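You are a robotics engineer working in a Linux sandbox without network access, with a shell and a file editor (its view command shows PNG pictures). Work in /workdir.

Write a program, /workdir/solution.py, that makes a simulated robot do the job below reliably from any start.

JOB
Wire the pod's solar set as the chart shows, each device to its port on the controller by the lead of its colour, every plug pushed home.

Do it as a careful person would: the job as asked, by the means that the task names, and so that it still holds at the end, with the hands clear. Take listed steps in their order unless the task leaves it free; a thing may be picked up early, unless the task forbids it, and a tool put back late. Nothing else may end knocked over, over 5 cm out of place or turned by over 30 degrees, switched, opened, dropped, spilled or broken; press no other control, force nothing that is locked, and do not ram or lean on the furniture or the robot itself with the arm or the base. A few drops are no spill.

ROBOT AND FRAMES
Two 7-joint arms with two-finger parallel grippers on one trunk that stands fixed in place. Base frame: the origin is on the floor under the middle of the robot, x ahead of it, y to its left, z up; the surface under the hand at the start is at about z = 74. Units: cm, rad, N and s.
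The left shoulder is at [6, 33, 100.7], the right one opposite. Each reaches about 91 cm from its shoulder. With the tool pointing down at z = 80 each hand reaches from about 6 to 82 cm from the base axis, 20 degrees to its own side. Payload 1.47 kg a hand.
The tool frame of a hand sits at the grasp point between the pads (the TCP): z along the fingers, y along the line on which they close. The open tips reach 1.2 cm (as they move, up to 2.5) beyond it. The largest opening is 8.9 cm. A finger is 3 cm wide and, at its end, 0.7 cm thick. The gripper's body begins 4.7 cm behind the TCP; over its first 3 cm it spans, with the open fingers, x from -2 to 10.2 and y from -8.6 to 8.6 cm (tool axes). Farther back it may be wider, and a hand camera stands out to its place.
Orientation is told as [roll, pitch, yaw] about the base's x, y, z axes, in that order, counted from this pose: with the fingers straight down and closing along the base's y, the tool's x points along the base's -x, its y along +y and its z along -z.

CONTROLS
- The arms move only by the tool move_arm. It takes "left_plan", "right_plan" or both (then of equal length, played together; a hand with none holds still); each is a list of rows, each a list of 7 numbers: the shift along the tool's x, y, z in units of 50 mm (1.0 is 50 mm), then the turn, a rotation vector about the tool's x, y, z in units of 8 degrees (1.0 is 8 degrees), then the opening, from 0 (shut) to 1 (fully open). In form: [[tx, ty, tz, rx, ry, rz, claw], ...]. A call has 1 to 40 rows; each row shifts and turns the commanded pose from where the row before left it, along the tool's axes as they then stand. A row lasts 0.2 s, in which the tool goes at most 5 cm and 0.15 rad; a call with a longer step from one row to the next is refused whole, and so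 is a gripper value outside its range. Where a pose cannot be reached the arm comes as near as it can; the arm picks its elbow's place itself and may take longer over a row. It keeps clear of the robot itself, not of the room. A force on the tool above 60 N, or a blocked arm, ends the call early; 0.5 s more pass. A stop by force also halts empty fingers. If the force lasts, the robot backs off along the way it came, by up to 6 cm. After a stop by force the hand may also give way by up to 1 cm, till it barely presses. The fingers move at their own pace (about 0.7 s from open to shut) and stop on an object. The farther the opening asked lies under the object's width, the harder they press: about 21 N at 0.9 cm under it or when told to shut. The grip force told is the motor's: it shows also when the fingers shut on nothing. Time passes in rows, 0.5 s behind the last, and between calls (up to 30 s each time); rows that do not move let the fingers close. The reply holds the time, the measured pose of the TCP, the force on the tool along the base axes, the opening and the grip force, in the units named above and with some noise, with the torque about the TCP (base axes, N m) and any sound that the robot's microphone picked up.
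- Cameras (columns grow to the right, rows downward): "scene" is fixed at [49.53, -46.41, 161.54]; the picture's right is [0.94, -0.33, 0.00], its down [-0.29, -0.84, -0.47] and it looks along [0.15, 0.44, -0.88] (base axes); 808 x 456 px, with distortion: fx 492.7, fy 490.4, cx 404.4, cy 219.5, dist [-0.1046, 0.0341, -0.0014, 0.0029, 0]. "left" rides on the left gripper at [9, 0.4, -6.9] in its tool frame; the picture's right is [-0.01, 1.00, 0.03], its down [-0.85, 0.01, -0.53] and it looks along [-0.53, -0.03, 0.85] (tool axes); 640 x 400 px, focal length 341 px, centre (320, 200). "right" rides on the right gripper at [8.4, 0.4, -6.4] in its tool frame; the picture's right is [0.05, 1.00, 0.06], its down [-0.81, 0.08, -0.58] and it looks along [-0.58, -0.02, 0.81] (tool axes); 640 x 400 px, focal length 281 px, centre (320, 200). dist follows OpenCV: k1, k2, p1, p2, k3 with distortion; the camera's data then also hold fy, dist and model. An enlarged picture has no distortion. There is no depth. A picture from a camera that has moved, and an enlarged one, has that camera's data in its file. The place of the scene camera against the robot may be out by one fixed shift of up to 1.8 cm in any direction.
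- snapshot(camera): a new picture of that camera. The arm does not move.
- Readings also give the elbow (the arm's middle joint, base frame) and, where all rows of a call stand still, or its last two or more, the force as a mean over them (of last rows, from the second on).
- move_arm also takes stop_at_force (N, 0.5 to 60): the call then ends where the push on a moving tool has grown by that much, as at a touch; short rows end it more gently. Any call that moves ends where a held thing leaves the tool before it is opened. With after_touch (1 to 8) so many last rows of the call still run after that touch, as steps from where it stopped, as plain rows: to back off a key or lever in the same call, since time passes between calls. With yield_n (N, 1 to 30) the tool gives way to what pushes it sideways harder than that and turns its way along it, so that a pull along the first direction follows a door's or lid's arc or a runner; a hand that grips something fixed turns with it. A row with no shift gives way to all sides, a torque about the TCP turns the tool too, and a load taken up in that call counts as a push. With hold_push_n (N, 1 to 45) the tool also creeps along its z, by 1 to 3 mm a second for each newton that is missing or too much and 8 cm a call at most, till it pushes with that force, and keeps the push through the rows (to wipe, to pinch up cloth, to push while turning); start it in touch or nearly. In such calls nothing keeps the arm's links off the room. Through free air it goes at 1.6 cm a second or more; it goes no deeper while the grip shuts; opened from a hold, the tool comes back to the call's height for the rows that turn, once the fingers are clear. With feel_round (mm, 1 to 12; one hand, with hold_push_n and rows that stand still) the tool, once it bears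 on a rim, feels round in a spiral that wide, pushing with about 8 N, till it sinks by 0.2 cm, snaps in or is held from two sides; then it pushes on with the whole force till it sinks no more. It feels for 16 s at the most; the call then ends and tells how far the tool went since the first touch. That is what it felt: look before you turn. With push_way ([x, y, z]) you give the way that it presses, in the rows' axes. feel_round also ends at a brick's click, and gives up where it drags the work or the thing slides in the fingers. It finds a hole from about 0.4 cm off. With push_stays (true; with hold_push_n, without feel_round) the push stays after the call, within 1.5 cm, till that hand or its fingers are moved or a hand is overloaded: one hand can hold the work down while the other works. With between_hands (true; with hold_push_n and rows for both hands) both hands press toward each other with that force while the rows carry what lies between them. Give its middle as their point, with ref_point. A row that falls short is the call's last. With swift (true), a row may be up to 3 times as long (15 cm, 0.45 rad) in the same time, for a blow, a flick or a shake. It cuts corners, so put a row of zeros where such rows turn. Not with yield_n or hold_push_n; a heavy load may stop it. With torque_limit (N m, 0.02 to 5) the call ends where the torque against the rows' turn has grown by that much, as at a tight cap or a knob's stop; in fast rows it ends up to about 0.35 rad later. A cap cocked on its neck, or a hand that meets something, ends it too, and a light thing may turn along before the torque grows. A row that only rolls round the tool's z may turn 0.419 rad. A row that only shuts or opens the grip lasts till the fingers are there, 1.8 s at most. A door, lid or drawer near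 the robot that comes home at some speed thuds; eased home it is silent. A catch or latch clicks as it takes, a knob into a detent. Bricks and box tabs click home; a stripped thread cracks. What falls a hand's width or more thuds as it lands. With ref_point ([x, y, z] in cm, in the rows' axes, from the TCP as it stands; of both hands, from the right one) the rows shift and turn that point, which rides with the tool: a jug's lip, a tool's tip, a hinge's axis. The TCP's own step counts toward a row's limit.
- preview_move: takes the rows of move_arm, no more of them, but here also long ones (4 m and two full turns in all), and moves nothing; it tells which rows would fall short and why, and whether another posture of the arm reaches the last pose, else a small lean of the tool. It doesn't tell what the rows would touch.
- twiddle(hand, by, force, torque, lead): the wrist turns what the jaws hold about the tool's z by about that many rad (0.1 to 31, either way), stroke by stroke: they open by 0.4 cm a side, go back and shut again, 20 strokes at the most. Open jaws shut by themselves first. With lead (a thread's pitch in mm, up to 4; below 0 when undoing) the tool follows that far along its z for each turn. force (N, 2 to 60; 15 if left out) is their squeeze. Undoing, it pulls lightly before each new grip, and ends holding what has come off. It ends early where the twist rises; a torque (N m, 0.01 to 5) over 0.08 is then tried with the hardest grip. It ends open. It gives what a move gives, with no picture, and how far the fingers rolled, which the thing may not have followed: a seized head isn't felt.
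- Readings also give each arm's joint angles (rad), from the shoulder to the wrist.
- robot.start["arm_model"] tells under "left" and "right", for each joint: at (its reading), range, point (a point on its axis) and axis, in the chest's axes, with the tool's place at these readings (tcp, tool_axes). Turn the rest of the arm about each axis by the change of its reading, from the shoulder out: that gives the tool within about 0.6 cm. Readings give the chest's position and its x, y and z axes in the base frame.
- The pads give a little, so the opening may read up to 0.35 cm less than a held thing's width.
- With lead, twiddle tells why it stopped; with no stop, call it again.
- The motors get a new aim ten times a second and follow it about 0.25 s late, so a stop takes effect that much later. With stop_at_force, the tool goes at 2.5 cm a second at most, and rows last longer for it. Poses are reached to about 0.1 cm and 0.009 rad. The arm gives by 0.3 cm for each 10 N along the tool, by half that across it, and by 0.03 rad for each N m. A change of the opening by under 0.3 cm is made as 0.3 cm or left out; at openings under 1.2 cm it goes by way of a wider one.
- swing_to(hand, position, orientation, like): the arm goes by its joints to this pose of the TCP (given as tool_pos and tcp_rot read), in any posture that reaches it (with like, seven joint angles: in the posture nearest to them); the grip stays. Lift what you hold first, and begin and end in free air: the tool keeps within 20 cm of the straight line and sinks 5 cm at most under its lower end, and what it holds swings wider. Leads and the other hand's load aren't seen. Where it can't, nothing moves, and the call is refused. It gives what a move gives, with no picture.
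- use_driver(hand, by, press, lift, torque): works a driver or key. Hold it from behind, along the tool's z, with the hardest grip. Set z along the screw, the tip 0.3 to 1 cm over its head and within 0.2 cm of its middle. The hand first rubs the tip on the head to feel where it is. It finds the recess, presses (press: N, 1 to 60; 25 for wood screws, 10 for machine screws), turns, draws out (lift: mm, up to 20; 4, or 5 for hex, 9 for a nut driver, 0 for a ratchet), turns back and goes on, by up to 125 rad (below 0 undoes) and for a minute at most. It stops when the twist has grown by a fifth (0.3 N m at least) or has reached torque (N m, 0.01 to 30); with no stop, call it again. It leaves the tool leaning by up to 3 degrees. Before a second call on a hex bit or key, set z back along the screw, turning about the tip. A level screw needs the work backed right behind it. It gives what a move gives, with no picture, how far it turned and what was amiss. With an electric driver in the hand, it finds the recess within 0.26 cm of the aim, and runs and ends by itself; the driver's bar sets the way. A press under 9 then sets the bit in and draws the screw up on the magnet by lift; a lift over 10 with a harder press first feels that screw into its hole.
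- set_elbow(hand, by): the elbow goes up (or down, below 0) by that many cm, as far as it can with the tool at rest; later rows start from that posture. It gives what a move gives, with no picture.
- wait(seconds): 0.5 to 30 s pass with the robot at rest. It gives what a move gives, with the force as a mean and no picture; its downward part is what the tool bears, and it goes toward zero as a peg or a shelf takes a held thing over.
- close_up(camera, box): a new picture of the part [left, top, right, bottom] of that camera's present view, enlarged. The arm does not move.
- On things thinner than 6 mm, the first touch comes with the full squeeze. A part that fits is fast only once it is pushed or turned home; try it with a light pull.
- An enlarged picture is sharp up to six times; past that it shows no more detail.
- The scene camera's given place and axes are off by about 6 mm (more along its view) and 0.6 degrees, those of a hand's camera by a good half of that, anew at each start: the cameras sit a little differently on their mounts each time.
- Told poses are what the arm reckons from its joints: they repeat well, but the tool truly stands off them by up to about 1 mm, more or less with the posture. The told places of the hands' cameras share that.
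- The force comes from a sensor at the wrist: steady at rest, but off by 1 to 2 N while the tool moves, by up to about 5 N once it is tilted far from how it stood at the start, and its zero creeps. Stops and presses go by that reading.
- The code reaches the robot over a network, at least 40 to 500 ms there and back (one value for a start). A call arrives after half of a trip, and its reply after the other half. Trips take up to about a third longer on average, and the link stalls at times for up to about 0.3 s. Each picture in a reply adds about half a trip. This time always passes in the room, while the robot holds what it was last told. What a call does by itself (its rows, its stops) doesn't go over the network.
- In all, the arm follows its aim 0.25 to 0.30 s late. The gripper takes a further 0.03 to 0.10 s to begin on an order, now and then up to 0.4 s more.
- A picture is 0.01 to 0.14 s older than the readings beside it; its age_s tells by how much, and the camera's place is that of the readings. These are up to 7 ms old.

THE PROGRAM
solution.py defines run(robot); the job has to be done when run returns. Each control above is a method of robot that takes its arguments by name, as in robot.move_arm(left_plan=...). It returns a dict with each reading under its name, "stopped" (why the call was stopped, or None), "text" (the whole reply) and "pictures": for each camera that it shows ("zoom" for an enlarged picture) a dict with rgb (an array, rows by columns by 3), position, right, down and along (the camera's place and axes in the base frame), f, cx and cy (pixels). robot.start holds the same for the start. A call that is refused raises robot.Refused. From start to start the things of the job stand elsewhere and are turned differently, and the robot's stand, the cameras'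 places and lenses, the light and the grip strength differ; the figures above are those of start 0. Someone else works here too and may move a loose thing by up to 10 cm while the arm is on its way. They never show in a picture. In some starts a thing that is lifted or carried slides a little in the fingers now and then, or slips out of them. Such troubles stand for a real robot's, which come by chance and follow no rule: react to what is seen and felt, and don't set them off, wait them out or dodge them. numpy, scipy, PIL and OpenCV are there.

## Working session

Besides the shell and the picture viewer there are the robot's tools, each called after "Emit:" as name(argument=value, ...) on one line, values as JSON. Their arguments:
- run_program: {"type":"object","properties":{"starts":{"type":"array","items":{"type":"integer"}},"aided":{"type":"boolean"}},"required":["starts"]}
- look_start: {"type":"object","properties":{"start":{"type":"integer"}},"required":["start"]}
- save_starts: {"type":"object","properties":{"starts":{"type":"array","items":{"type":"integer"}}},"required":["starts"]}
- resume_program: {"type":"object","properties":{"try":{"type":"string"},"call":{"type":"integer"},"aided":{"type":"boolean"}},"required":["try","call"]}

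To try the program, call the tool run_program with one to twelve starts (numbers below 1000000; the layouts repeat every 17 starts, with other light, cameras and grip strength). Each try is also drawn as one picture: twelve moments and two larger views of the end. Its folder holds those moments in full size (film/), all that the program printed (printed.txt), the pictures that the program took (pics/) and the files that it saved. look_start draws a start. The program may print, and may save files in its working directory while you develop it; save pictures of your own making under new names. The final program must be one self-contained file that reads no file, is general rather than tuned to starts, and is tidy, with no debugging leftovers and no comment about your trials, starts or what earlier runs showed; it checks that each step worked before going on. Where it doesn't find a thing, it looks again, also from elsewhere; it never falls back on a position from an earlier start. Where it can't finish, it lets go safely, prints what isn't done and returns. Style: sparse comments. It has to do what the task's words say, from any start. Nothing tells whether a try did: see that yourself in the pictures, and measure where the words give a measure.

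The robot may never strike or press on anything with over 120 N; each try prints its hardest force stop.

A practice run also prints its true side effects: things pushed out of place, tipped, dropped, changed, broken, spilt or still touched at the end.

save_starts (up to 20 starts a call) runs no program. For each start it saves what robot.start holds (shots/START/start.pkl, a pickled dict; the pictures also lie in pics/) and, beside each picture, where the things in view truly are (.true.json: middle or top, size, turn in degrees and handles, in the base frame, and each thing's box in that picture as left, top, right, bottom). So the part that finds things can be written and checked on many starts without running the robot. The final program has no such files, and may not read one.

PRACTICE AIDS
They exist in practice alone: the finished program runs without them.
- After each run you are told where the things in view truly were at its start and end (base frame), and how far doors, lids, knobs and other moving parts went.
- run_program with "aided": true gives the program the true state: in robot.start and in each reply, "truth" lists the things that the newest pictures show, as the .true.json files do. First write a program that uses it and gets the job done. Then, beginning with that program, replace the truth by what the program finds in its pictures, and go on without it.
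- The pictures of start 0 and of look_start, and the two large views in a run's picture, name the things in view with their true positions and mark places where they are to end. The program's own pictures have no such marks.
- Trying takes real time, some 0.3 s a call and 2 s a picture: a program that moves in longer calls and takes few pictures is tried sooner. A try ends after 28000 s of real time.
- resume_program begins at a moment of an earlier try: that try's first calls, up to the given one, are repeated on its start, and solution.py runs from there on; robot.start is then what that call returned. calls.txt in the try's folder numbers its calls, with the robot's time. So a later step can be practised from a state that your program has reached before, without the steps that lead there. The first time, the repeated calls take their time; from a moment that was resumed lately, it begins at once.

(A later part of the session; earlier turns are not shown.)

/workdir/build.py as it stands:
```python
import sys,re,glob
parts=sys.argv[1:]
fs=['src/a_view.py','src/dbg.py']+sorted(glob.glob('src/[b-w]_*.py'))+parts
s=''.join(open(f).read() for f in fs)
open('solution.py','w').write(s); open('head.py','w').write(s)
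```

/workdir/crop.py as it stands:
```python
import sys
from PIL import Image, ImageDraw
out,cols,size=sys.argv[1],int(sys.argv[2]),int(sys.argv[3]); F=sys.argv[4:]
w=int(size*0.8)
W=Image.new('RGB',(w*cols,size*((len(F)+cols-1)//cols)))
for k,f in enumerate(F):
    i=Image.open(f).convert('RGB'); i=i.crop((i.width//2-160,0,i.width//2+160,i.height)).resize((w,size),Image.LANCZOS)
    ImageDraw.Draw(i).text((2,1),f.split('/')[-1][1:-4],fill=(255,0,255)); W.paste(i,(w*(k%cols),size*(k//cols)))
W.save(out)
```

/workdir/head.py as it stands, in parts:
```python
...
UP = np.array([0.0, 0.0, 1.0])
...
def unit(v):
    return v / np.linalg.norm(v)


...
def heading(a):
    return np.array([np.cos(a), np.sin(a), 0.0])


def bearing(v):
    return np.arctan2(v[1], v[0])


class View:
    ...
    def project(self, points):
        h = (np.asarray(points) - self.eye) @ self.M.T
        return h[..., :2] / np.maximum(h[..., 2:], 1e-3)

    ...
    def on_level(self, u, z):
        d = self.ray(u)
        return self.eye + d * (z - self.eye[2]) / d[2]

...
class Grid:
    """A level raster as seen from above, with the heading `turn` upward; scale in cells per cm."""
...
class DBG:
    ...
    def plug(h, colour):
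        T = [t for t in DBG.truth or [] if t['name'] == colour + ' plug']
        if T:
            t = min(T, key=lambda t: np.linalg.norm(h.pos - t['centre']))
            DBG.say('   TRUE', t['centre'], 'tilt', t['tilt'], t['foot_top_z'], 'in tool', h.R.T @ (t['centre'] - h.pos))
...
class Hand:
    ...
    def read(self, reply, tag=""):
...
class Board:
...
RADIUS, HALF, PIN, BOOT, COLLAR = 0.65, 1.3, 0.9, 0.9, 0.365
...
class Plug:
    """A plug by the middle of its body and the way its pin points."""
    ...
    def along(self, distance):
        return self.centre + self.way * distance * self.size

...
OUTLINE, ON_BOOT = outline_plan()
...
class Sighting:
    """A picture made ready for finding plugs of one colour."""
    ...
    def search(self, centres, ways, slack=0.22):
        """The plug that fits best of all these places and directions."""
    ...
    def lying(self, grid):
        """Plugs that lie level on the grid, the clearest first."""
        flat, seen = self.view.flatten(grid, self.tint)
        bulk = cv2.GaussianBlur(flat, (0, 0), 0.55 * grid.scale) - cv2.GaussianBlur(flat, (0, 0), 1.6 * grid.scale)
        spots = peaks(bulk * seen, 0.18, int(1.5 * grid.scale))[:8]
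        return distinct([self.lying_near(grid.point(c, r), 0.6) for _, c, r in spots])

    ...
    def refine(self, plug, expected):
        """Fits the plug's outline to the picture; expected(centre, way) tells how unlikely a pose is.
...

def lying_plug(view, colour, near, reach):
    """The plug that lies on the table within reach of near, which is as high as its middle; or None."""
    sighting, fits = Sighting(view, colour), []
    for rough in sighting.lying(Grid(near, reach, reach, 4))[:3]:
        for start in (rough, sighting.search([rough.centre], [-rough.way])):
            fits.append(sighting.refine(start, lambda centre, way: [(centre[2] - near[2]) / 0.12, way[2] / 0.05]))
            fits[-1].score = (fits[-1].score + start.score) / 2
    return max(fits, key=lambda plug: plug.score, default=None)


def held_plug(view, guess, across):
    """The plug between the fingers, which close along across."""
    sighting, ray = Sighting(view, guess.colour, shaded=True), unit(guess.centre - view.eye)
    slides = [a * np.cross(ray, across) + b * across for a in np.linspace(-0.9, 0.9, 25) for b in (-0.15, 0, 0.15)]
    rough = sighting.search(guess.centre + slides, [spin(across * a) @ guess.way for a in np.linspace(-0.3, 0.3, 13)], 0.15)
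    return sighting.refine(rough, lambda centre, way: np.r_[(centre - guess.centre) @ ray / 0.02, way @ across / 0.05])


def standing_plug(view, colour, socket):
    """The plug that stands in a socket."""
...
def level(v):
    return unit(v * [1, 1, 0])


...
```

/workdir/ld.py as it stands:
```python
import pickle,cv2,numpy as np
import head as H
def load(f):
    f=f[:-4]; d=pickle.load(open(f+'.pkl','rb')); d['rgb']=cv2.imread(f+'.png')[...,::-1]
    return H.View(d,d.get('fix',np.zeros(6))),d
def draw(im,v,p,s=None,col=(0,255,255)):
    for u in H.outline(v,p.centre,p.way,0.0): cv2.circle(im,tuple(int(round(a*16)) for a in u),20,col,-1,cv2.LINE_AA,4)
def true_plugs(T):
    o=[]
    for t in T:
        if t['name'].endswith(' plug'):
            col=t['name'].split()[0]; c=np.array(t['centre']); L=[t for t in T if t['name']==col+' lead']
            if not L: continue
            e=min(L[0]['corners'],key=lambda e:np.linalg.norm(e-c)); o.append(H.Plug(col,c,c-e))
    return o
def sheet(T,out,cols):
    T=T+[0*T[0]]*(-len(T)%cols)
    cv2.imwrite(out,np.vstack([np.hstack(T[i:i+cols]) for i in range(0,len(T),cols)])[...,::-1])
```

```bash
cd /workdir && ./seg 015_start37 137 165 | grep -E "TRUE|PRESS" | cut -c1-80 | awk 'NR%2==1 || /PRESS/' | head -24;  ./seg 015_start43 487 513 | grep -E "HELD|STAND|TRUE|PRESS" | cut -c1-100 | awk '/TRUE/{t=$6" "$7" "$3$4$5} !/TRUE/{print $0, t}'; python3 crop.py v/a.png 8 280 $(for r in 34 44 49; do grep SWEEP runs/015_start$r/log.txt | sed 's/[][]/ /g' | awk -v r=$r '{printf "runs/015_start%s/p%04d*png runs/015_start%s/p%04d*png ", r,$1,r,$1+3}'; done | tr ' ' '\n' | uniq) runs/015_start37/p0{127,144,155,165}*png $(ls runs/015_start43/p0{49,50,51}*out*png 2>/dev/null) 2>&1 | tail -1
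```

```text
[137]    TRUE [67.2, -34.1, 78.6] tilt 7 [76.3, 81.0] in tool [-2.92 -0.08  2.19
[137]    PRESS [ 0.05  0.05 -0.4 ] [ 1.6 -2.  30.9]
[138]    TRUE [67.2, -34.1, 78.6] tilt 7 [76.3, 81.0] in tool [-2.93 -0.08  2.2 
[138]    PRESS [ 0.03  0.05 -0.4 ] [ 2.6 -2.6 35.2]
[139]    TRUE [67.2, -34.1, 78.6] tilt 7 [76.3, 81.0] in tool [-2.92 -0.08  2.18
[139]    PRESS [ 0.02  0.05 -0.42] [ 2.2 -2.5 40.3]
[140]    TRUE [67.2, -34.1, 78.6] tilt 7 [76.3, 81.0] in tool [-2.92 -0.09  2.18
[140]    PRESS [ 0.02  0.05 -0.42] [ 1.7 -2.2 45.3]
[141]    TRUE [67.2, -34.1, 78.6] tilt 7 [76.3, 81.0] in tool [-2.92 -0.1   2.17
[146]    TRUE [67.2, -34.2, 78.6] tilt 4 [76.3, 81.0] in tool [-0.74 -0.01  2.05
[148]    TRUE [66.9, -34.1, 81.1] tilt 4 [78.8, 83.5] in tool [-0.7  -0.03  2.07
[150]    TRUE [67.3, -34.2, 79.7] tilt 4 [77.4, 82.1] in tool [-0.71 -0.    2.11
[152]    TRUE [67.0, -34.1, 81.1] tilt 4 [78.8, 83.5] in tool [-0.73 -0.01  2.05
[154]    TRUE [67.0, -34.1, 81.1] tilt 4 [78.7, 83.4] in tool [-0.64 -0.08  2.09
[156]    TRUE [67.6, -34.2, 80.0] tilt 4 [77.6, 82.3] in tool [-0.64 -0.09  2.06
[158]    TRUE [67.5, -34.2, 79.3] tilt 4 [76.9, 81.6] in tool [-0.65 -0.03  2.07
[159]    PRESS [-0.02  0.02 -0.02] [-4.9 -0.8 11.7]
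[160]    PRESS [0. 0. 0.] [-4.4 -1.3 16.2]
[161]    PRESS [0. 0. 0.] [-5.3 -1.4 22. ]
[165]    TRUE [69.7, -35.4, 78.5] tilt 52 [76.5, 80.5] in tool [ 0.24  0.24 10.9
[488] HELD 0.96 [-0.49 -0.    2.37] [-0.1 -0.  -0.1] [0.06 0.01 0.17] hole [-0.03 -0.02  0.  ] tilt 12 [64.5,-6.5,81.4]
[492]    PRESS [-0.02  0.01 -0.13] [2.4 0.1 5.7] tilt 12 [64.4,-6.5,79.0]
[493]    PRESS [-0.02  0.02 -0.17] [ 0.8 -1.4 10.7] tilt 13 [64.4,-6.4,78.9]
[494]    PRESS [ 0.    0.04 -0.17] [ 0.2 -1.9 16. ] tilt 12 [64.4,-6.4,78.9]
[495]    PRESS [-0.01  0.02 -0.18] [-0.5 -2.5 20.7] tilt 13 [64.4,-6.4,78.9]
[499] STAND 4 1.00 gap 0.39 [ 0.14 -0.01 -0.99] tilt 13 [64.4,-6.4,78.9]
[503]    PRESS [0.01 0.03 0.  ] [-2.1 -0.5  6.2] tilt 5 [64.7,-6.4,79.0]
[504]    PRESS [ 0.04  0.02 -0.09] [-1.4 -0.3  9.3] tilt 5 [64.7,-6.4,78.9]
[505]    PRESS [ 0.02  0.02 -0.13] [-2.3 -0.6 14.1] tilt 5 [64.7,-6.4,78.8]
[506]    PRESS [ 0.04  0.01 -0.16] [-0.6 -0.7 16.9] tilt 5 [64.7,-6.4,78.8]
[507]    PRESS [ 0.05  0.03 -0.26] [ 1.5 -0.5 19.8] tilt 5 [64.7,-6.4,78.7]
[508]    PRESS [ 0.    0.03 -0.28] [ 0.6 -0.9 24.9] tilt 6 [64.7,-6.4,78.7]
[509]    PRESS [ 0.    0.03 -0.48] [ 2.5 -0.5 26.9] tilt 6 [64.7,-6.4,78.5]
[510]    PRESS [-0.01  0.05 -0.5 ] [ 1.7 -1.1 32. ] tilt 6 [64.7,-6.4,78.5]
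[511]    PRESS [-0.01  0.07 -0.51] [ 2.  -1.4 36.9] tilt 6 [64.7,-6.4,78.5]
[512]    PRESS [ 0.    0.06 -0.53] [ 1.5 -1.8 41.5] tilt 6 [64.7,-6.4,78.5]
[513]    PRESS [ 0.13 -0.01 -0.7 ] [-1.5 -0.8  1.8] tilt 4 [64.8,-6.4,78.4]
```

View /workdir/v/a.png

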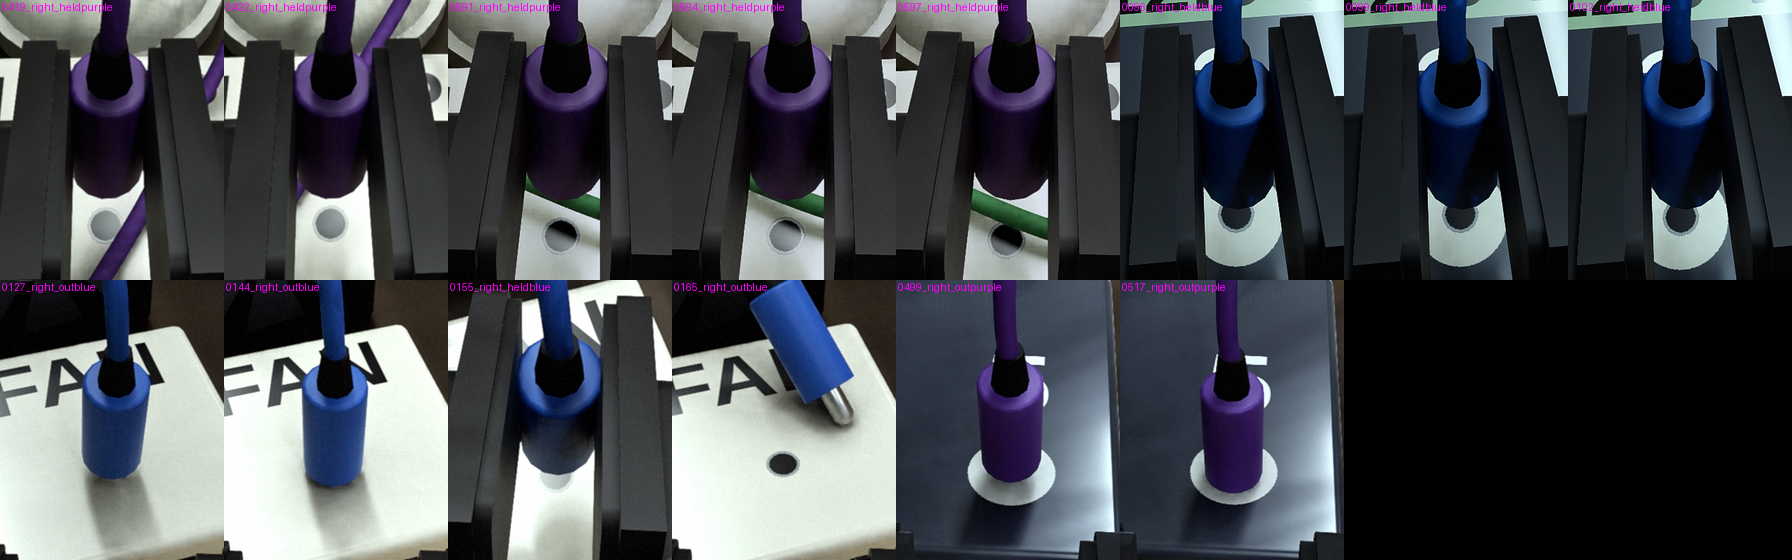

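```bash
cd /workdir && for r in runs/015*; do grep STAND $r/log.txt | tail -10 | awk '{printf "%s:%s/%s ",$3,$4,$6}'; echo; done
python3 - <<'E'
s=open('src/e_plug.py').read()
i=s.index('def lying_plug('); j=s.index('def held_plug(')
s=s[:i]+'''def rise(way):
    """How much higher than a level plug's middle is that of one which rests on its rim or pin."""
    dip = -way[2]
    return Plug.size * (max(RADIUS * np.sqrt(1 - dip ** 2) + HALF * abs(dip), 0.25 + (HALF + PIN - 0.25) * dip) - RADIUS)


def lying_plug(view, colour, near, reach):
    """The plug that rests on the table within reach of near, which is as high as a level plug's middle; or None."""
    sighting, fits = Sighting(view, colour), []
    for rough in sighting.lying(Grid(near, reach, reach, 4))[:2]:
        for turn, dip in ((0, 0), (np.pi, 0), (0, 0.25), (0, 0.55)):
            ways = [unit(heading(bearing(rough.way) + turn + a) - dip * UP) for a in np.linspace(-0.6, 0.6, 13)]
            centre = view.on_level(view.project(rough.centre), near[2] + rise(ways[0]))
            start = sighting.search(centre + [(x, y, 0) for x, y in product((-0.15, 0, 0.15), repeat=2)], ways)
            fit = sighting.refine(start, lambda centre, way: [(centre[2] - near[2] - rise(way)) / 0.1, way[2] / 0.1])
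            fit.score = (fit.score + start.score) / 2 - 0.08 * abs(fit.way[2])
            fits.append(fit)
    return max(fits, key=lambda plug: plug.score, default=None)


'''+s[j:]
open('src/e_plug.py','w').write(s)
E
python3 build.py; cat > t_tilt.py <<'E'
from ld import *
import glob,time
from head import *
E=[];t=time.time()
for r in sorted(glob.glob('runs/015*')):
    b=Board(pickle.load(open(r+'/sockets.pkl','rb'))); Plug.size=b.size
    for f in sorted(glob.glob(r+'/*_pre*.pkl')):
        v,d=load(f); col=f.split('_pre')[1][:-4]
        near=v.on_level(v.size/2,b.table+.65*b.size)
        p=lying_plug(v,col,near,3)
        T=[t for t in d['truth'] if t['name']==col+' plug' and np.linalg.norm(t['centre']-near)<3]
        if not T: continue
        if p is None: print(f,'none'); continue
        e=p.centre-T[0]['centre']; dip=np.degrees(np.arcsin(-p.way[2])); td=90-T[0]['tilt']
        E.append([e@level(p.way),e@np.cross(UP,level(p.way)),e[2],dip-td,p.score])
        if abs(td)>12 or abs(dip-td)>4 or p.score<.75: print(f[14:22],td,'%.0f'%dip,np.round(E[-1][:3],2),'%.2f'%p.score,end=' | ')
print('\n',len(E),np.mean(E,0),np.std(E,0),(time.time()-t)/len(E))
E
python3 t_tilt.py
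```

```text
0:1.00/-0.09 1:0.88/-0.05 2:1.00/-0.06 5:1.00/-0.16 6:1.00/-0.13 3:1.00/-0.06 4:1.00/-0.04 7:0.99/-0.12 8:0.98/-0.12 9:1.00/-0.10 
0:1.00/-0.10 1:1.00/-0.07 2:1.00/-0.07 5:1.00/-0.20 6:0.24/0.90 3:1.00/-0.18 4:1.00/-0.17 7:1.00/-0.10 8:1.00/-0.11 9:1.00/-0.10 
0:1.00/-0.18 1:0.98/-0.19 2:1.00/-0.14 5:1.00/-0.20 6:1.00/-0.15 3:1.00/-0.15 4:1.00/-0.11 7:1.00/-0.10 8:0.75/0.00 9:1.00/-0.11 
0:1.00/-0.10 1:1.00/-0.08 2:1.00/-0.07 5:1.00/-0.09 6:1.00/-0.06 3:1.00/-0.15 4:1.00/-0.11 7:1.00/-0.18 8:1.00/-0.16 9:1.00/-0.13 
0:1.00/-0.12 1:0.86/-0.13 2:1.00/-0.12 5:1.00/-0.13 6:1.00/-0.06 3:0.98/-0.07 4:1.00/-0.13 7:1.00/-0.05 8:1.00/-0.17 9:1.00/-0.13 
0:1.00/-0.21 1:0.88/-0.12 2:1.00/-0.13 5:0.98/-0.10 6:1.00/-0.09 3:1.00/-0.12 4:1.00/-0.09 7:0.95/-0.18 8:0.89/-0.13 9:1.00/-0.13 
0:1.00/-0.09 1:1.00/-0.08 2:1.00/-0.08 5:0.98/-0.08 6:1.00/-0.09 3:1.00/-0.19 4:1.00/-0.20 7:0.97/-0.16 8:1.00/-0.19 9:1.00/-0.15 
0:1.00/-0.15 7:0.98/-0.13 4:1.00/-0.14 0:1.00/-0.12 1:1.00/-0.08 2:1.00/-0.00 5:1.00/-0.15 6:1.00/-0.10 3:1.00/-0.13 4:1.00/-0.15 
36/p0150 15 13 [-0.04  0.16 -0.07] 0.92 | 36/p0179 17 15 [-0.06  0.12 -0.01] 0.87 | 36/p0209 19 18 [-0.03  0.22 -0.06] 0.86 | 36/p0220 20 17 [ 0.08  0.13 -0.15] 0.82 | 36/p0250 20 19 [ 0.    0.17 -0.04] 0.83 | 36/p0323 0 5 [-0.16  0.18  0.13] 0.93 | 36/p0413 14 12 [ 0.21  0.15 -0.17] 0.96 | 36/p0587 24 22 [ 0.07  0.15 -0.19] 0.85 | 36/p0616 27 18 [ 0.25  0.2  -0.17] 0.60 | 36/p0619 27 19 [ 0.18  0.17 -0.16] 0.71 | 36/p0630 28 25 [ 0.16  0.14 -0.11] 0.76 | 36/p0659 30 19 [ 0.41  0.26 -0.25] 0.67 | 36/p0662 30 19 [ 0.37  0.28 -0.26] 0.68 | 36/p0672 30 19 [ 0.44  0.23 -0.26] 0.65 | 36/p0675 30 20 [ 0.31  0.26 -0.24] 0.67 | 36/p0747 29 28 [ 0.17  0.25 -0.19] 0.58 | 36/p0750 29 14 [-0.16 -0.07 -0.4 ] 0.93 | 36/p0764 30 28 [ 0.17  0.05 -0.18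] 0.73 | 36/p0778 30 28 [ 0.26  0.06 -0.21] 0.95 | 36/p0789 30 29 [ 0.03  0.19 -0.17] 0.84 | 37/p0094 17 15 [ 0.18  0.07 -0.14] 0.92 | 38/p0094 18 16 [ 0.02  0.15 -0.16] 0.92 | 38/p0262 28 26 [-0.04  0.07 -0.15] 0.96 | 43/p0279 32 29 [ 0.13  0.01 -0.08] 0.78 | 43/p0282 32 31 [ 0.04  0.01 -0.04] 0.79 | 43/p0312 13 11 [ 0.07  0.1  -0.15] 0.98 | 43/p0477 13 11 [ 0.14  0.09 -0.12] 0.96 | 44/p0195 19 17 [ 0.11  0.06 -0.05] 0.84 | 44/p0224 23 21 [ 0.11  0.08 -0.1 ] 0.85 | 44/p0254 25 23 [ 0.15  0.13 -0.06] 0.84 | 44/p0265 17 15 [-0.04  0.16 -0.12] 0.95 | 
 139 [ 0.08  0.06 -0.06 -2.25  0.94] [0.1  0.07 0.09 2.18 0.08] 0.13013081584902977
```

```bash
cd /workdir && cat > t_len.py <<'E'
from ld import *
import glob,time,head
from head import *
D=[]
for r in sorted(glob.glob('runs/015*')):
    b=Board(pickle.load(open(r+'/sockets.pkl','rb')))
    for tag in ('pre','held','out'):
        for f in sorted(glob.glob(r+'/*_%s*.pkl'%tag))[:10]: D.append((b,tag,f.split('_'+tag)[1][:-4],*load(f),r[-2:]))
O=head.OUTLINE.copy()
for df,db in ((0,0),(.05,0),(.1,0),(.05,.05)):
    head.OUTLINE[:]=O; head.OUTLINE[0][(O[3]>0)&~ON_BOOT]+=df; head.OUTLINE[0][(O[3]<0)|ON_BOOT]-=db
    E={'pre':[],'held':[],'out':[]}; S={}
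    for b,tag,col,v,d,r in D:
        Plug.size=b.size; pos,R=d['tool']; k=np.linalg.norm(b.sockets-pos-(8 if tag=='out' else 2)*R[:,2],axis=1).argmin()
        T=min([t for t in d['truth'] if t['name']==col+' plug'],key=lambda t:np.linalg.norm(t['centre']-pos))
        if tag=='pre':
            p=lying_plug(v,col,v.on_level(v.size/2,b.table+.65*b.size),3)
            if p is None or p.score<.8: continue
            e=p.centre-T['centre']; E[tag].append([e@level(p.way),e[2],np.degrees(np.arcsin(-p.way[2]))-90+T['tilt'],p.score])
        elif tag=='held':
            if T['tilt']>2: continue
            p=held_plug(v,Plug(col,np.array(T['centre']),-UP),R[:,1]); e=p.centre-T['centre']
            E[tag].append([e@level(R[:,2]),e[2],57*p.way@level(R[:,2]),p.score])
        else:
            if T['tilt']>2: continue
            p=standing_plug(v,col,b.sockets[k]); e=p.centre-T['centre']
            E[tag].append([e@level(R[:,2]),e[2],57*p.way@level(R[:,2]),p.score,p.along(HALF)[2]-b.sockets[k][2]]); S.setdefault(r,[]).append(E[tag][-1][2])
    print(df,db,*['%s %s'%(k,np.median(e,0)) for k,e in E.items()],{k:round(float(np.median(e)),1) for k,e in S.items()},sep='\n  ')
E
python3 t_len.py
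```

```text
0
  0
  pre [ 0.06 -0.04 -1.85  0.97]
  held [-0.01 -0.01 -0.88  0.87]
  out [ 0.03 -0.12 -1.17  1.   -0.1 ]
  {'34': -0.9, '36': -0.7, '37': -1.6, '38': -1.0, '43': -0.9, '44': -1.6, '47': -1.8, '49': -1.2}
0.05
  0
  pre [ 0.06 -0.07 -0.52  0.97]
  held [-0.   -0.01 -0.33  0.87]
  out [ 0.   -0.06 -0.02  1.   -0.05]
  {'34': 0.2, '36': 0.4, '37': -0.4, '38': 0.2, '43': 0.2, '44': -0.5, '47': -0.6, '49': -0.0}
0.1
  0
  pre [ 0.04 -0.08  0.89  0.97]
  held [0.01 0.   0.2  0.86]
  out [-0.02 -0.01  0.96  1.    0.01]
  {'34': 1.3, '36': 1.4, '37': 0.7, '38': 1.3, '43': 1.3, '44': 0.6, '47': 0.5, '49': 0.9}
0.05
  0.05
  pre [ 0.1  -0.08  0.93  0.97]
  held [-0.01 -0.01  0.33  0.85]
  out [-0.02 -0.06  0.98  1.   -0.05]
  {'34': 1.3, '36': 1.4, '37': 0.6, '38': 1.3, '43': 1.2, '44': 0.6, '47': 0.5, '49': 1.0}
```

```bash
cd /workdir && ls && wc -l src/* && cat build.py
```

```text
base.py
build.py
cal0.pkl
cal11.pkl
crop.py
head.py
ld.py
lg
lib.py
mont.py
off.py
pics
pp
runs
seg
shots
sm
solution.py
src
start0
t_ba.py
t_cov.py
t_d.py
t_dim.py
t_fit.py
t_held.py
t_hi.py
t_ik.py
t_lay.py
t_lean.py
t_len.py
t_over.py
t_r.py
t_s.py
t_tilt.py
t_top.py
v
  100 src/a_view.py
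   39 src/b_board.py
  186 src/c_hand.py
   93 src/d_survey.py
   45 src/dbg.py
  204 src/e_plug.py
  243 src/g_moves.py
  292 src/w_job.py
   67 src/x_aided.py
   12 src/x_data.py
   26 src/x_exp1.py
 1307 total
import sys,re,glob
parts=sys.argv[1:]
fs=['src/a_view.py','src/dbg.py']+sorted(glob.glob('src/[b-w]_*.py'))+parts
s=''.join(open(f).read() for f in fs)
open('solution.py','w').write(s); open('head.py','w').write(s)
```

```bash
cd /workdir && cat src/a_view.py src/b_board.py src/c_hand.py
```

```text
from itertools import islice, product

import cv2
import numpy as np
from scipy import ndimage
from scipy.optimize import least_squares
from scipy.spatial.transform import Rotation as Rot

UP = np.array([0.0, 0.0, 1.0])
SIDE = {"left": 1, "right": -1}


def unit(v):
    return v / np.linalg.norm(v)


def wrap(a):
    return (a + np.pi) % (2 * np.pi) - np.pi


def heading(a):
    return np.array([np.cos(a), np.sin(a), 0.0])


def bearing(v):
    return np.arctan2(v[1], v[0])


class View:
    """A picture with its camera; fix is the shift and turn that corrects the told mount."""

    def __init__(self, pic, fix=np.zeros(6)):
        self.pic = pic
        self.rgb = np.ascontiguousarray(pic["rgb"])
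        axes = np.array([pic["right"], pic["down"], pic["along"]], float)
        self.eye = np.array(pic["position"], float) + fix[:3] @ axes
        self.axes = Rot.from_rotvec(fix[3:]).as_matrix() @ axes
        self.f = pic["f"]
        self.M = np.array([[self.f, 0, pic["cx"]], [0, pic.get("fy", self.f), pic["cy"]], [0, 0, 1]]) @ self.axes
        self.size = np.array(self.rgb.shape[1::-1])

    def project(self, points):
        h = (np.asarray(points) - self.eye) @ self.M.T
        return h[..., :2] / np.maximum(h[..., 2:], 1e-3)

    def sees(self, points, margin=0):
        u = self.project(points)
        return np.all((u >= margin) & (u <= self.size - 1 - margin), -1)

    def ray(self, u):
        return unit(np.linalg.solve(self.M, [u[0], u[1], 1.0]))

    def on_level(self, u, z):
        d = self.ray(u)
        return self.eye + d * (z - self.eye[2]) / d[2]

    def flatten(self, grid, image=None):
        """The picture as it would lie on the grid's plane, and where it has content."""
        H = self.M @ np.column_stack([grid.ex, grid.ey, grid.origin - self.eye])
        image = self.rgb if image is None else image
        out = cv2.warpPerspective(image, H, grid.shape[::-1], flags=cv2.INTER_LINEAR | cv2.WARP_INVERSE_MAP,
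                                  borderMode=cv2.BORDER_REPLICATE)
        return out, self.sees(grid.points())


class Grid:
    """A level raster as seen from above, with the heading `turn` upward; scale in cells per cm."""

    def __init__(self, centre, half_wide, half_deep, scale, turn=0.0):
        self.scale = scale
        self.ex, self.ey = heading(turn - np.pi / 2) / scale, -heading(turn) / scale
        cols, rows = int(half_wide * scale), int(half_deep * scale)
        self.shape = (2 * rows + 1, 2 * cols + 1)
        self.origin = np.asarray(centre, float) - cols * self.ex - rows * self.ey

    def point(self, col, row):
        return self.origin + np.multiply.outer(col, self.ex) + np.multiply.outer(row, self.ey)

    def points(self):
        return self.point(*np.meshgrid(np.arange(self.shape[1]), np.arange(self.shape[0])))

    def cell(self, points):
        return (np.asarray(points) - self.origin) @ np.column_stack([self.ex, self.ey]) * self.scale ** 2


def grey(rgb):
    return cv2.cvtColor(rgb, cv2.COLOR_RGB2GRAY).astype(np.float32)


def peaks(score, least, apart):
    """Local maxima as (value, column, row), to a fraction of a cell, the highest first."""
    top = (score >= ndimage.maximum_filter(score, apart)) & (score > least)
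    top[[0, -1]] = top[:, [0, -1]] = False
    found = []
    for r, c in zip(*np.nonzero(top)):
        shift = [0.5 * (b - a) / max(2 * m - a - b, 1e-9) for a, m, b in (score[r, c - 1:c + 2], score[r - 1:r + 2, c])]
        found.append((float(score[r, c]), c + shift[0], r + shift[1]))
    return sorted(found, reverse=True)


def socket_scores(view, grid, rim):
    """How much each cell looks like a socket: a dark hole in white, on the controller within a ring."""
    image, seen = view.flatten(grid)
    n = int(rim * grid.scale)
    radius = np.hypot(*np.mgrid[-n:n + 1, -n:n + 1]) / grid.scale
    pattern = ((radius > 0.33) & (radius < 1.0)).astype(np.float32)
    pattern = cv2.GaussianBlur(pattern, (0, 0), 0.07 * grid.scale)
    image = np.pad(grey(image), n, "edge")
    score = cv2.matchTemplate(image, pattern, cv2.TM_CCOEFF_NORMED)
    return score * ndimage.minimum_filter(seen, 2 * n + 1)


def find_ports(view, z):
    """The controller's five ports from left to right, or None."""
    grid = Grid([68, view.eye[1] / 2, z], 34, 18, 8)
    found = peaks(socket_scores(view, grid, 1.25), 0.5, 15)[:25]
    points = np.array([grid.point(c, r) for _, c, r in found])
    best = (0, None)
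    for first in points:
        for last in points:
            span = first - last
            if not 14 < np.linalg.norm(span) < 20 or span[1] < 2 * abs(span[0]):
                continue
            miss = np.linalg.norm(points[:, None] - np.linspace(first, last, 5), axis=2)
            total = sum(found[i][0] for i in miss.argmin(0))
            if miss.min(0).max() < 0.25 and total > max(best[0], 3.3):
                best = (total, points[miss.argmin(0)])
    return best[1]


def find_hole(view, guess, reach, rim=0.7):
    """The middle of the socket's hole near guess, on guess's level, or None."""
    grid = Grid(guess, reach + 0.8, reach + 0.8, 20)
    for _, c, r in peaks(socket_scores(view, grid, rim), 0.88, 9):
        if np.linalg.norm(grid.point(c, r) - guess) < reach:
            return grid.point(c, r)
    return None


TOOL_DOWN = np.diag([-1.0, 1.0, -1.0])
WIDEST = 8.9


def attitude(turn, tilt):
    """Tool axes with the camera toward the heading `turn` and the fingers raised that way by `tilt`."""
    c, s, ct, st = np.cos(turn), np.sin(turn), np.cos(tilt), np.sin(tilt)
    return np.array([[ct * c, s, st * c], [ct * s, -c, st * s], [st, 0, -ct]])


def spin(vector):
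    return cv2.Rodrigues(np.asarray(vector, float))[0]


def turn_vector(matrix):
    return Rot.from_matrix(matrix).as_rotvec()


class Setback(Exception):
    """A step that didn't work."""


class Hand:
    def __init__(self, robot, name):
        self.robot, self.name, self.side = robot, name, SIDE[name]
        if "arm_model" not in robot.start: robot.start.update({k: v for k, v in DBG.first().items() if k in ("arm_model",)})  #DBG
        self.model = {key: np.array(value, float) for key, value in robot.start["arm_model"][name].items()}
        self.chest = np.array(robot.start["chest position"], float)
        self.shoulder = self.chest + self.model["point"][0]
        self.fix = np.zeros(6)
        self.snaps = 0
        self.read(robot.start)
        self.aim = (self.pos, self.R)
        self.opening = self.width
        self.mount = None

    def read(self, reply, tag=""):
        self.pos = np.array(reply[self.name + "_tool_pos"], float)
        self.R = Rot.from_euler("xyz", reply[self.name + "_tcp_rot"]).as_matrix() @ TOOL_DOWN
        self.force = np.array(reply[self.name + "_contact_force"], float)
        self.width = reply[self.name + "_width"]
        self.joints = np.array(reply[self.name + "_joint angles"], float)
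        self.snaps += any("heard" in line and "snap" in line for line in reply["text"].splitlines())
        if reply["stopped"] or "out of reach" in reply["text"]:
            self.aim = (self.pos, self.R)
        DBG.reply(self, reply, tag)  #DBG
        return reply["stopped"]

    @property
    def angles(self):
        return np.arctan2(self.R[0, 1], -self.R[1, 1]), np.arctan2(self.R[2, 0], -self.R[2, 2])

    def chain(self, q):
        """Points and axes of the joints, and the tool's place and axes, at the joint angles q."""
        m = self.model
        R, t = np.eye(3), self.chest
        points, axes = [], []
        for point, axis, angle in zip(m["point"], m["axis"], q - m["at"]):
            points.append(R @ point + t)
            axes.append(R @ axis)
            R = R @ spin(axis * angle)
            t = points[-1] - R @ point
        return np.array(points), np.array(axes), R @ m["tcp"] + t, R @ m["tool_axes"].T

    def posture(self, pos, R):
        """Joint angles for a pose with the elbow up and the wrist well bent, or None."""
        for twist in (0.0, -1.8):
            q = np.array([-self.side * bearing(pos - self.shoulder), 0.2, 0.2, 1.8, twist, 1.2, 0.0])
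            _, axes, _, now = self.chain(q)
            q[6] = axes[6] @ turn_vector(R @ now.T)
            free = [0, 1, 3, 4, 5, 6]
            for _ in range(25):
                points, axes, tcp, now = self.chain(q)
                miss = np.r_[(pos - tcp) / 30, turn_vector(R @ now.T)]
                if np.abs(miss).max() < 1e-3:
                    break
                J = np.c_[np.cross(axes, tcp - points) / 30, axes][free].T
                step = np.linalg.solve(J.T @ J + 1e-3 * np.eye(6), J.T @ miss)
                q[free] += step * min(1, 0.5 / np.abs(step).max())
            q = wrap(q)
            if np.abs(miss).max() < 1e-3 and 0.55 < q[3] < 3.0 and -2.75 < q[4] < 1.3 and q[5] > 0.3 and abs(q[6]) < 2.9:
                return q
        return None

    def swing(self, pos, R):
        like = self.posture(pos, R)
        if like is None:
            raise Setback(f"the {self.name} hand can't reach there")
        try:
            reply = self.robot.swing_to(hand=self.name, position=[float(v) for v in pos], like=like.tolist(),
                                        orientation=Rot.from_matrix(R @ TOOL_DOWN).as_euler("xyz").tolist())
        except self.robot.Refused as refusal:
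            raise Setback(str(refusal))
        self.aim = (pos, R)
        if self.read(reply, "swing"):
            raise Setback(f"the {self.name} arm was stopped")

    def travel(self, pos, R, halvings=2):
        """Swings there, in parts where one swing would stray from the straight line."""
        like = self.posture(pos, R)
        if like is not None and halvings:
            middle = (self.pos + pos) / 2
            _, _, strayed, middle_R = self.chain((self.joints + like) / 2)
            if np.linalg.norm(strayed - middle) > 3 and self.posture(middle, middle_R) is not None:
                self.travel(middle, middle_R, halvings - 1)
                return self.travel(pos, R, halvings - 1)
        self.swing(pos, R)

    def rows(self, way, step, turn):
        (pos, R), rows = self.aim, []
        for goal, goal_R in way:
            shift, twist = goal - pos, turn_vector(R.T @ goal_R)
            n = int(np.ceil(max(np.linalg.norm(shift) / step, np.linalg.norm(twist) / turn, 1)))
            for _ in range(n):
                rows.append([*(R.T @ shift / n / 5), *(np.degrees(twist) / n / 8)])
                R = R @ spin(twist / n)
            pos = goal
        return rows

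    def play(self, rows, **options):
        plan = [[float(v) for v in row] + [float(min(self.opening / WIDEST, 1))] for row in rows]
        for i in range(0, len(plan), 40):
            try:
                stopped = self.read(self.robot.move_arm(**{self.name + "_plan": plan[i:i + 40]}, **options))
            except self.robot.Refused as refusal:
                raise Setback(str(refusal))
            if stopped:
                return stopped
        return None

    def move(self, *way, step=3.0, turn=0.12, settle=0, **options):
        """Goes straight from pose to pose; tells why it was stopped, if it was."""
        rows = self.rows(way, step, turn) + [[0] * 6] * settle
        self.aim = way[-1]
        return self.play(rows, **options)

    def go(self, *way, **options):
        """A move that has to get there."""
        stopped = self.move(*way, **options)
        if stopped or np.linalg.norm(self.pos - way[-1][0]) > 1.5:
            raise Setback(f"the {self.name} hand didn't get there: {stopped}")

    def glide(self, pos, R):
        """Goes there at an even pace, turning the way that the joints allow."""
        goal = self.posture(pos, R)
        if goal is None:
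            raise Setback(f"the {self.name} hand can't reach there")
        way = [(self.pos + (pos - self.pos) * t, self.chain(self.joints + (goal - self.joints) * t)[3]) for t in (1 / 3, 2 / 3)]
        self.go(*way, (pos, R), step=2)

    def rest(self, rows=3, **options):
        return self.play([[0] * 6] * rows, **options)

    def grip(self, opening):
        self.opening = opening
        self.rest()

    def look(self, tag=""):
        view = View(self.robot.snapshot(camera=self.name)["pictures"][self.name], self.fix)
        self.mount = (view.pic, self.pos, self.R)
        DBG.picture(self, view, tag)  #DBG
        return view

    def view_from(self, pos, R):
        """The camera's geometry with the tool at that pose."""
        pic, pos_then, R_then = self.mount
        change = R @ R_then.T
        moved = {key: change @ pic[key] for key in ("right", "down", "along")}
        return View({**pic, **moved, "position": pos + change @ (pic["position"] - pos_then)}, self.fix)

    def zoom(self, point, radius, tag=""):
        """An enlarged picture of what lies within radius of point."""
        view = self.view_from(self.pos, self.R)
        share = np.clip(2 * radius * view.f / ((point - view.eye) @ view.axes[2]) / view.size[1], 1 / 6, 0.9)
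        corner = np.clip(view.project(point) - share * view.size / 2, 0, (1 - share) * view.size)
        box = [int(v) for v in (*corner, *(corner + share * view.size))]
        view = View(self.robot.close_up(camera=self.name, box=box)["pictures"]["zoom"], self.fix)
        DBG.picture(self, view, tag)  #DBG
        return view

    def facing(self, target, R, distance, above=0.12):
        """The tool's place from which the camera has target at that distance, clear of the fingers."""
        view = self.view_from(np.zeros(3), R)
        return target - view.eye - distance * unit(view.axes[2] - above * view.axes[1])
```

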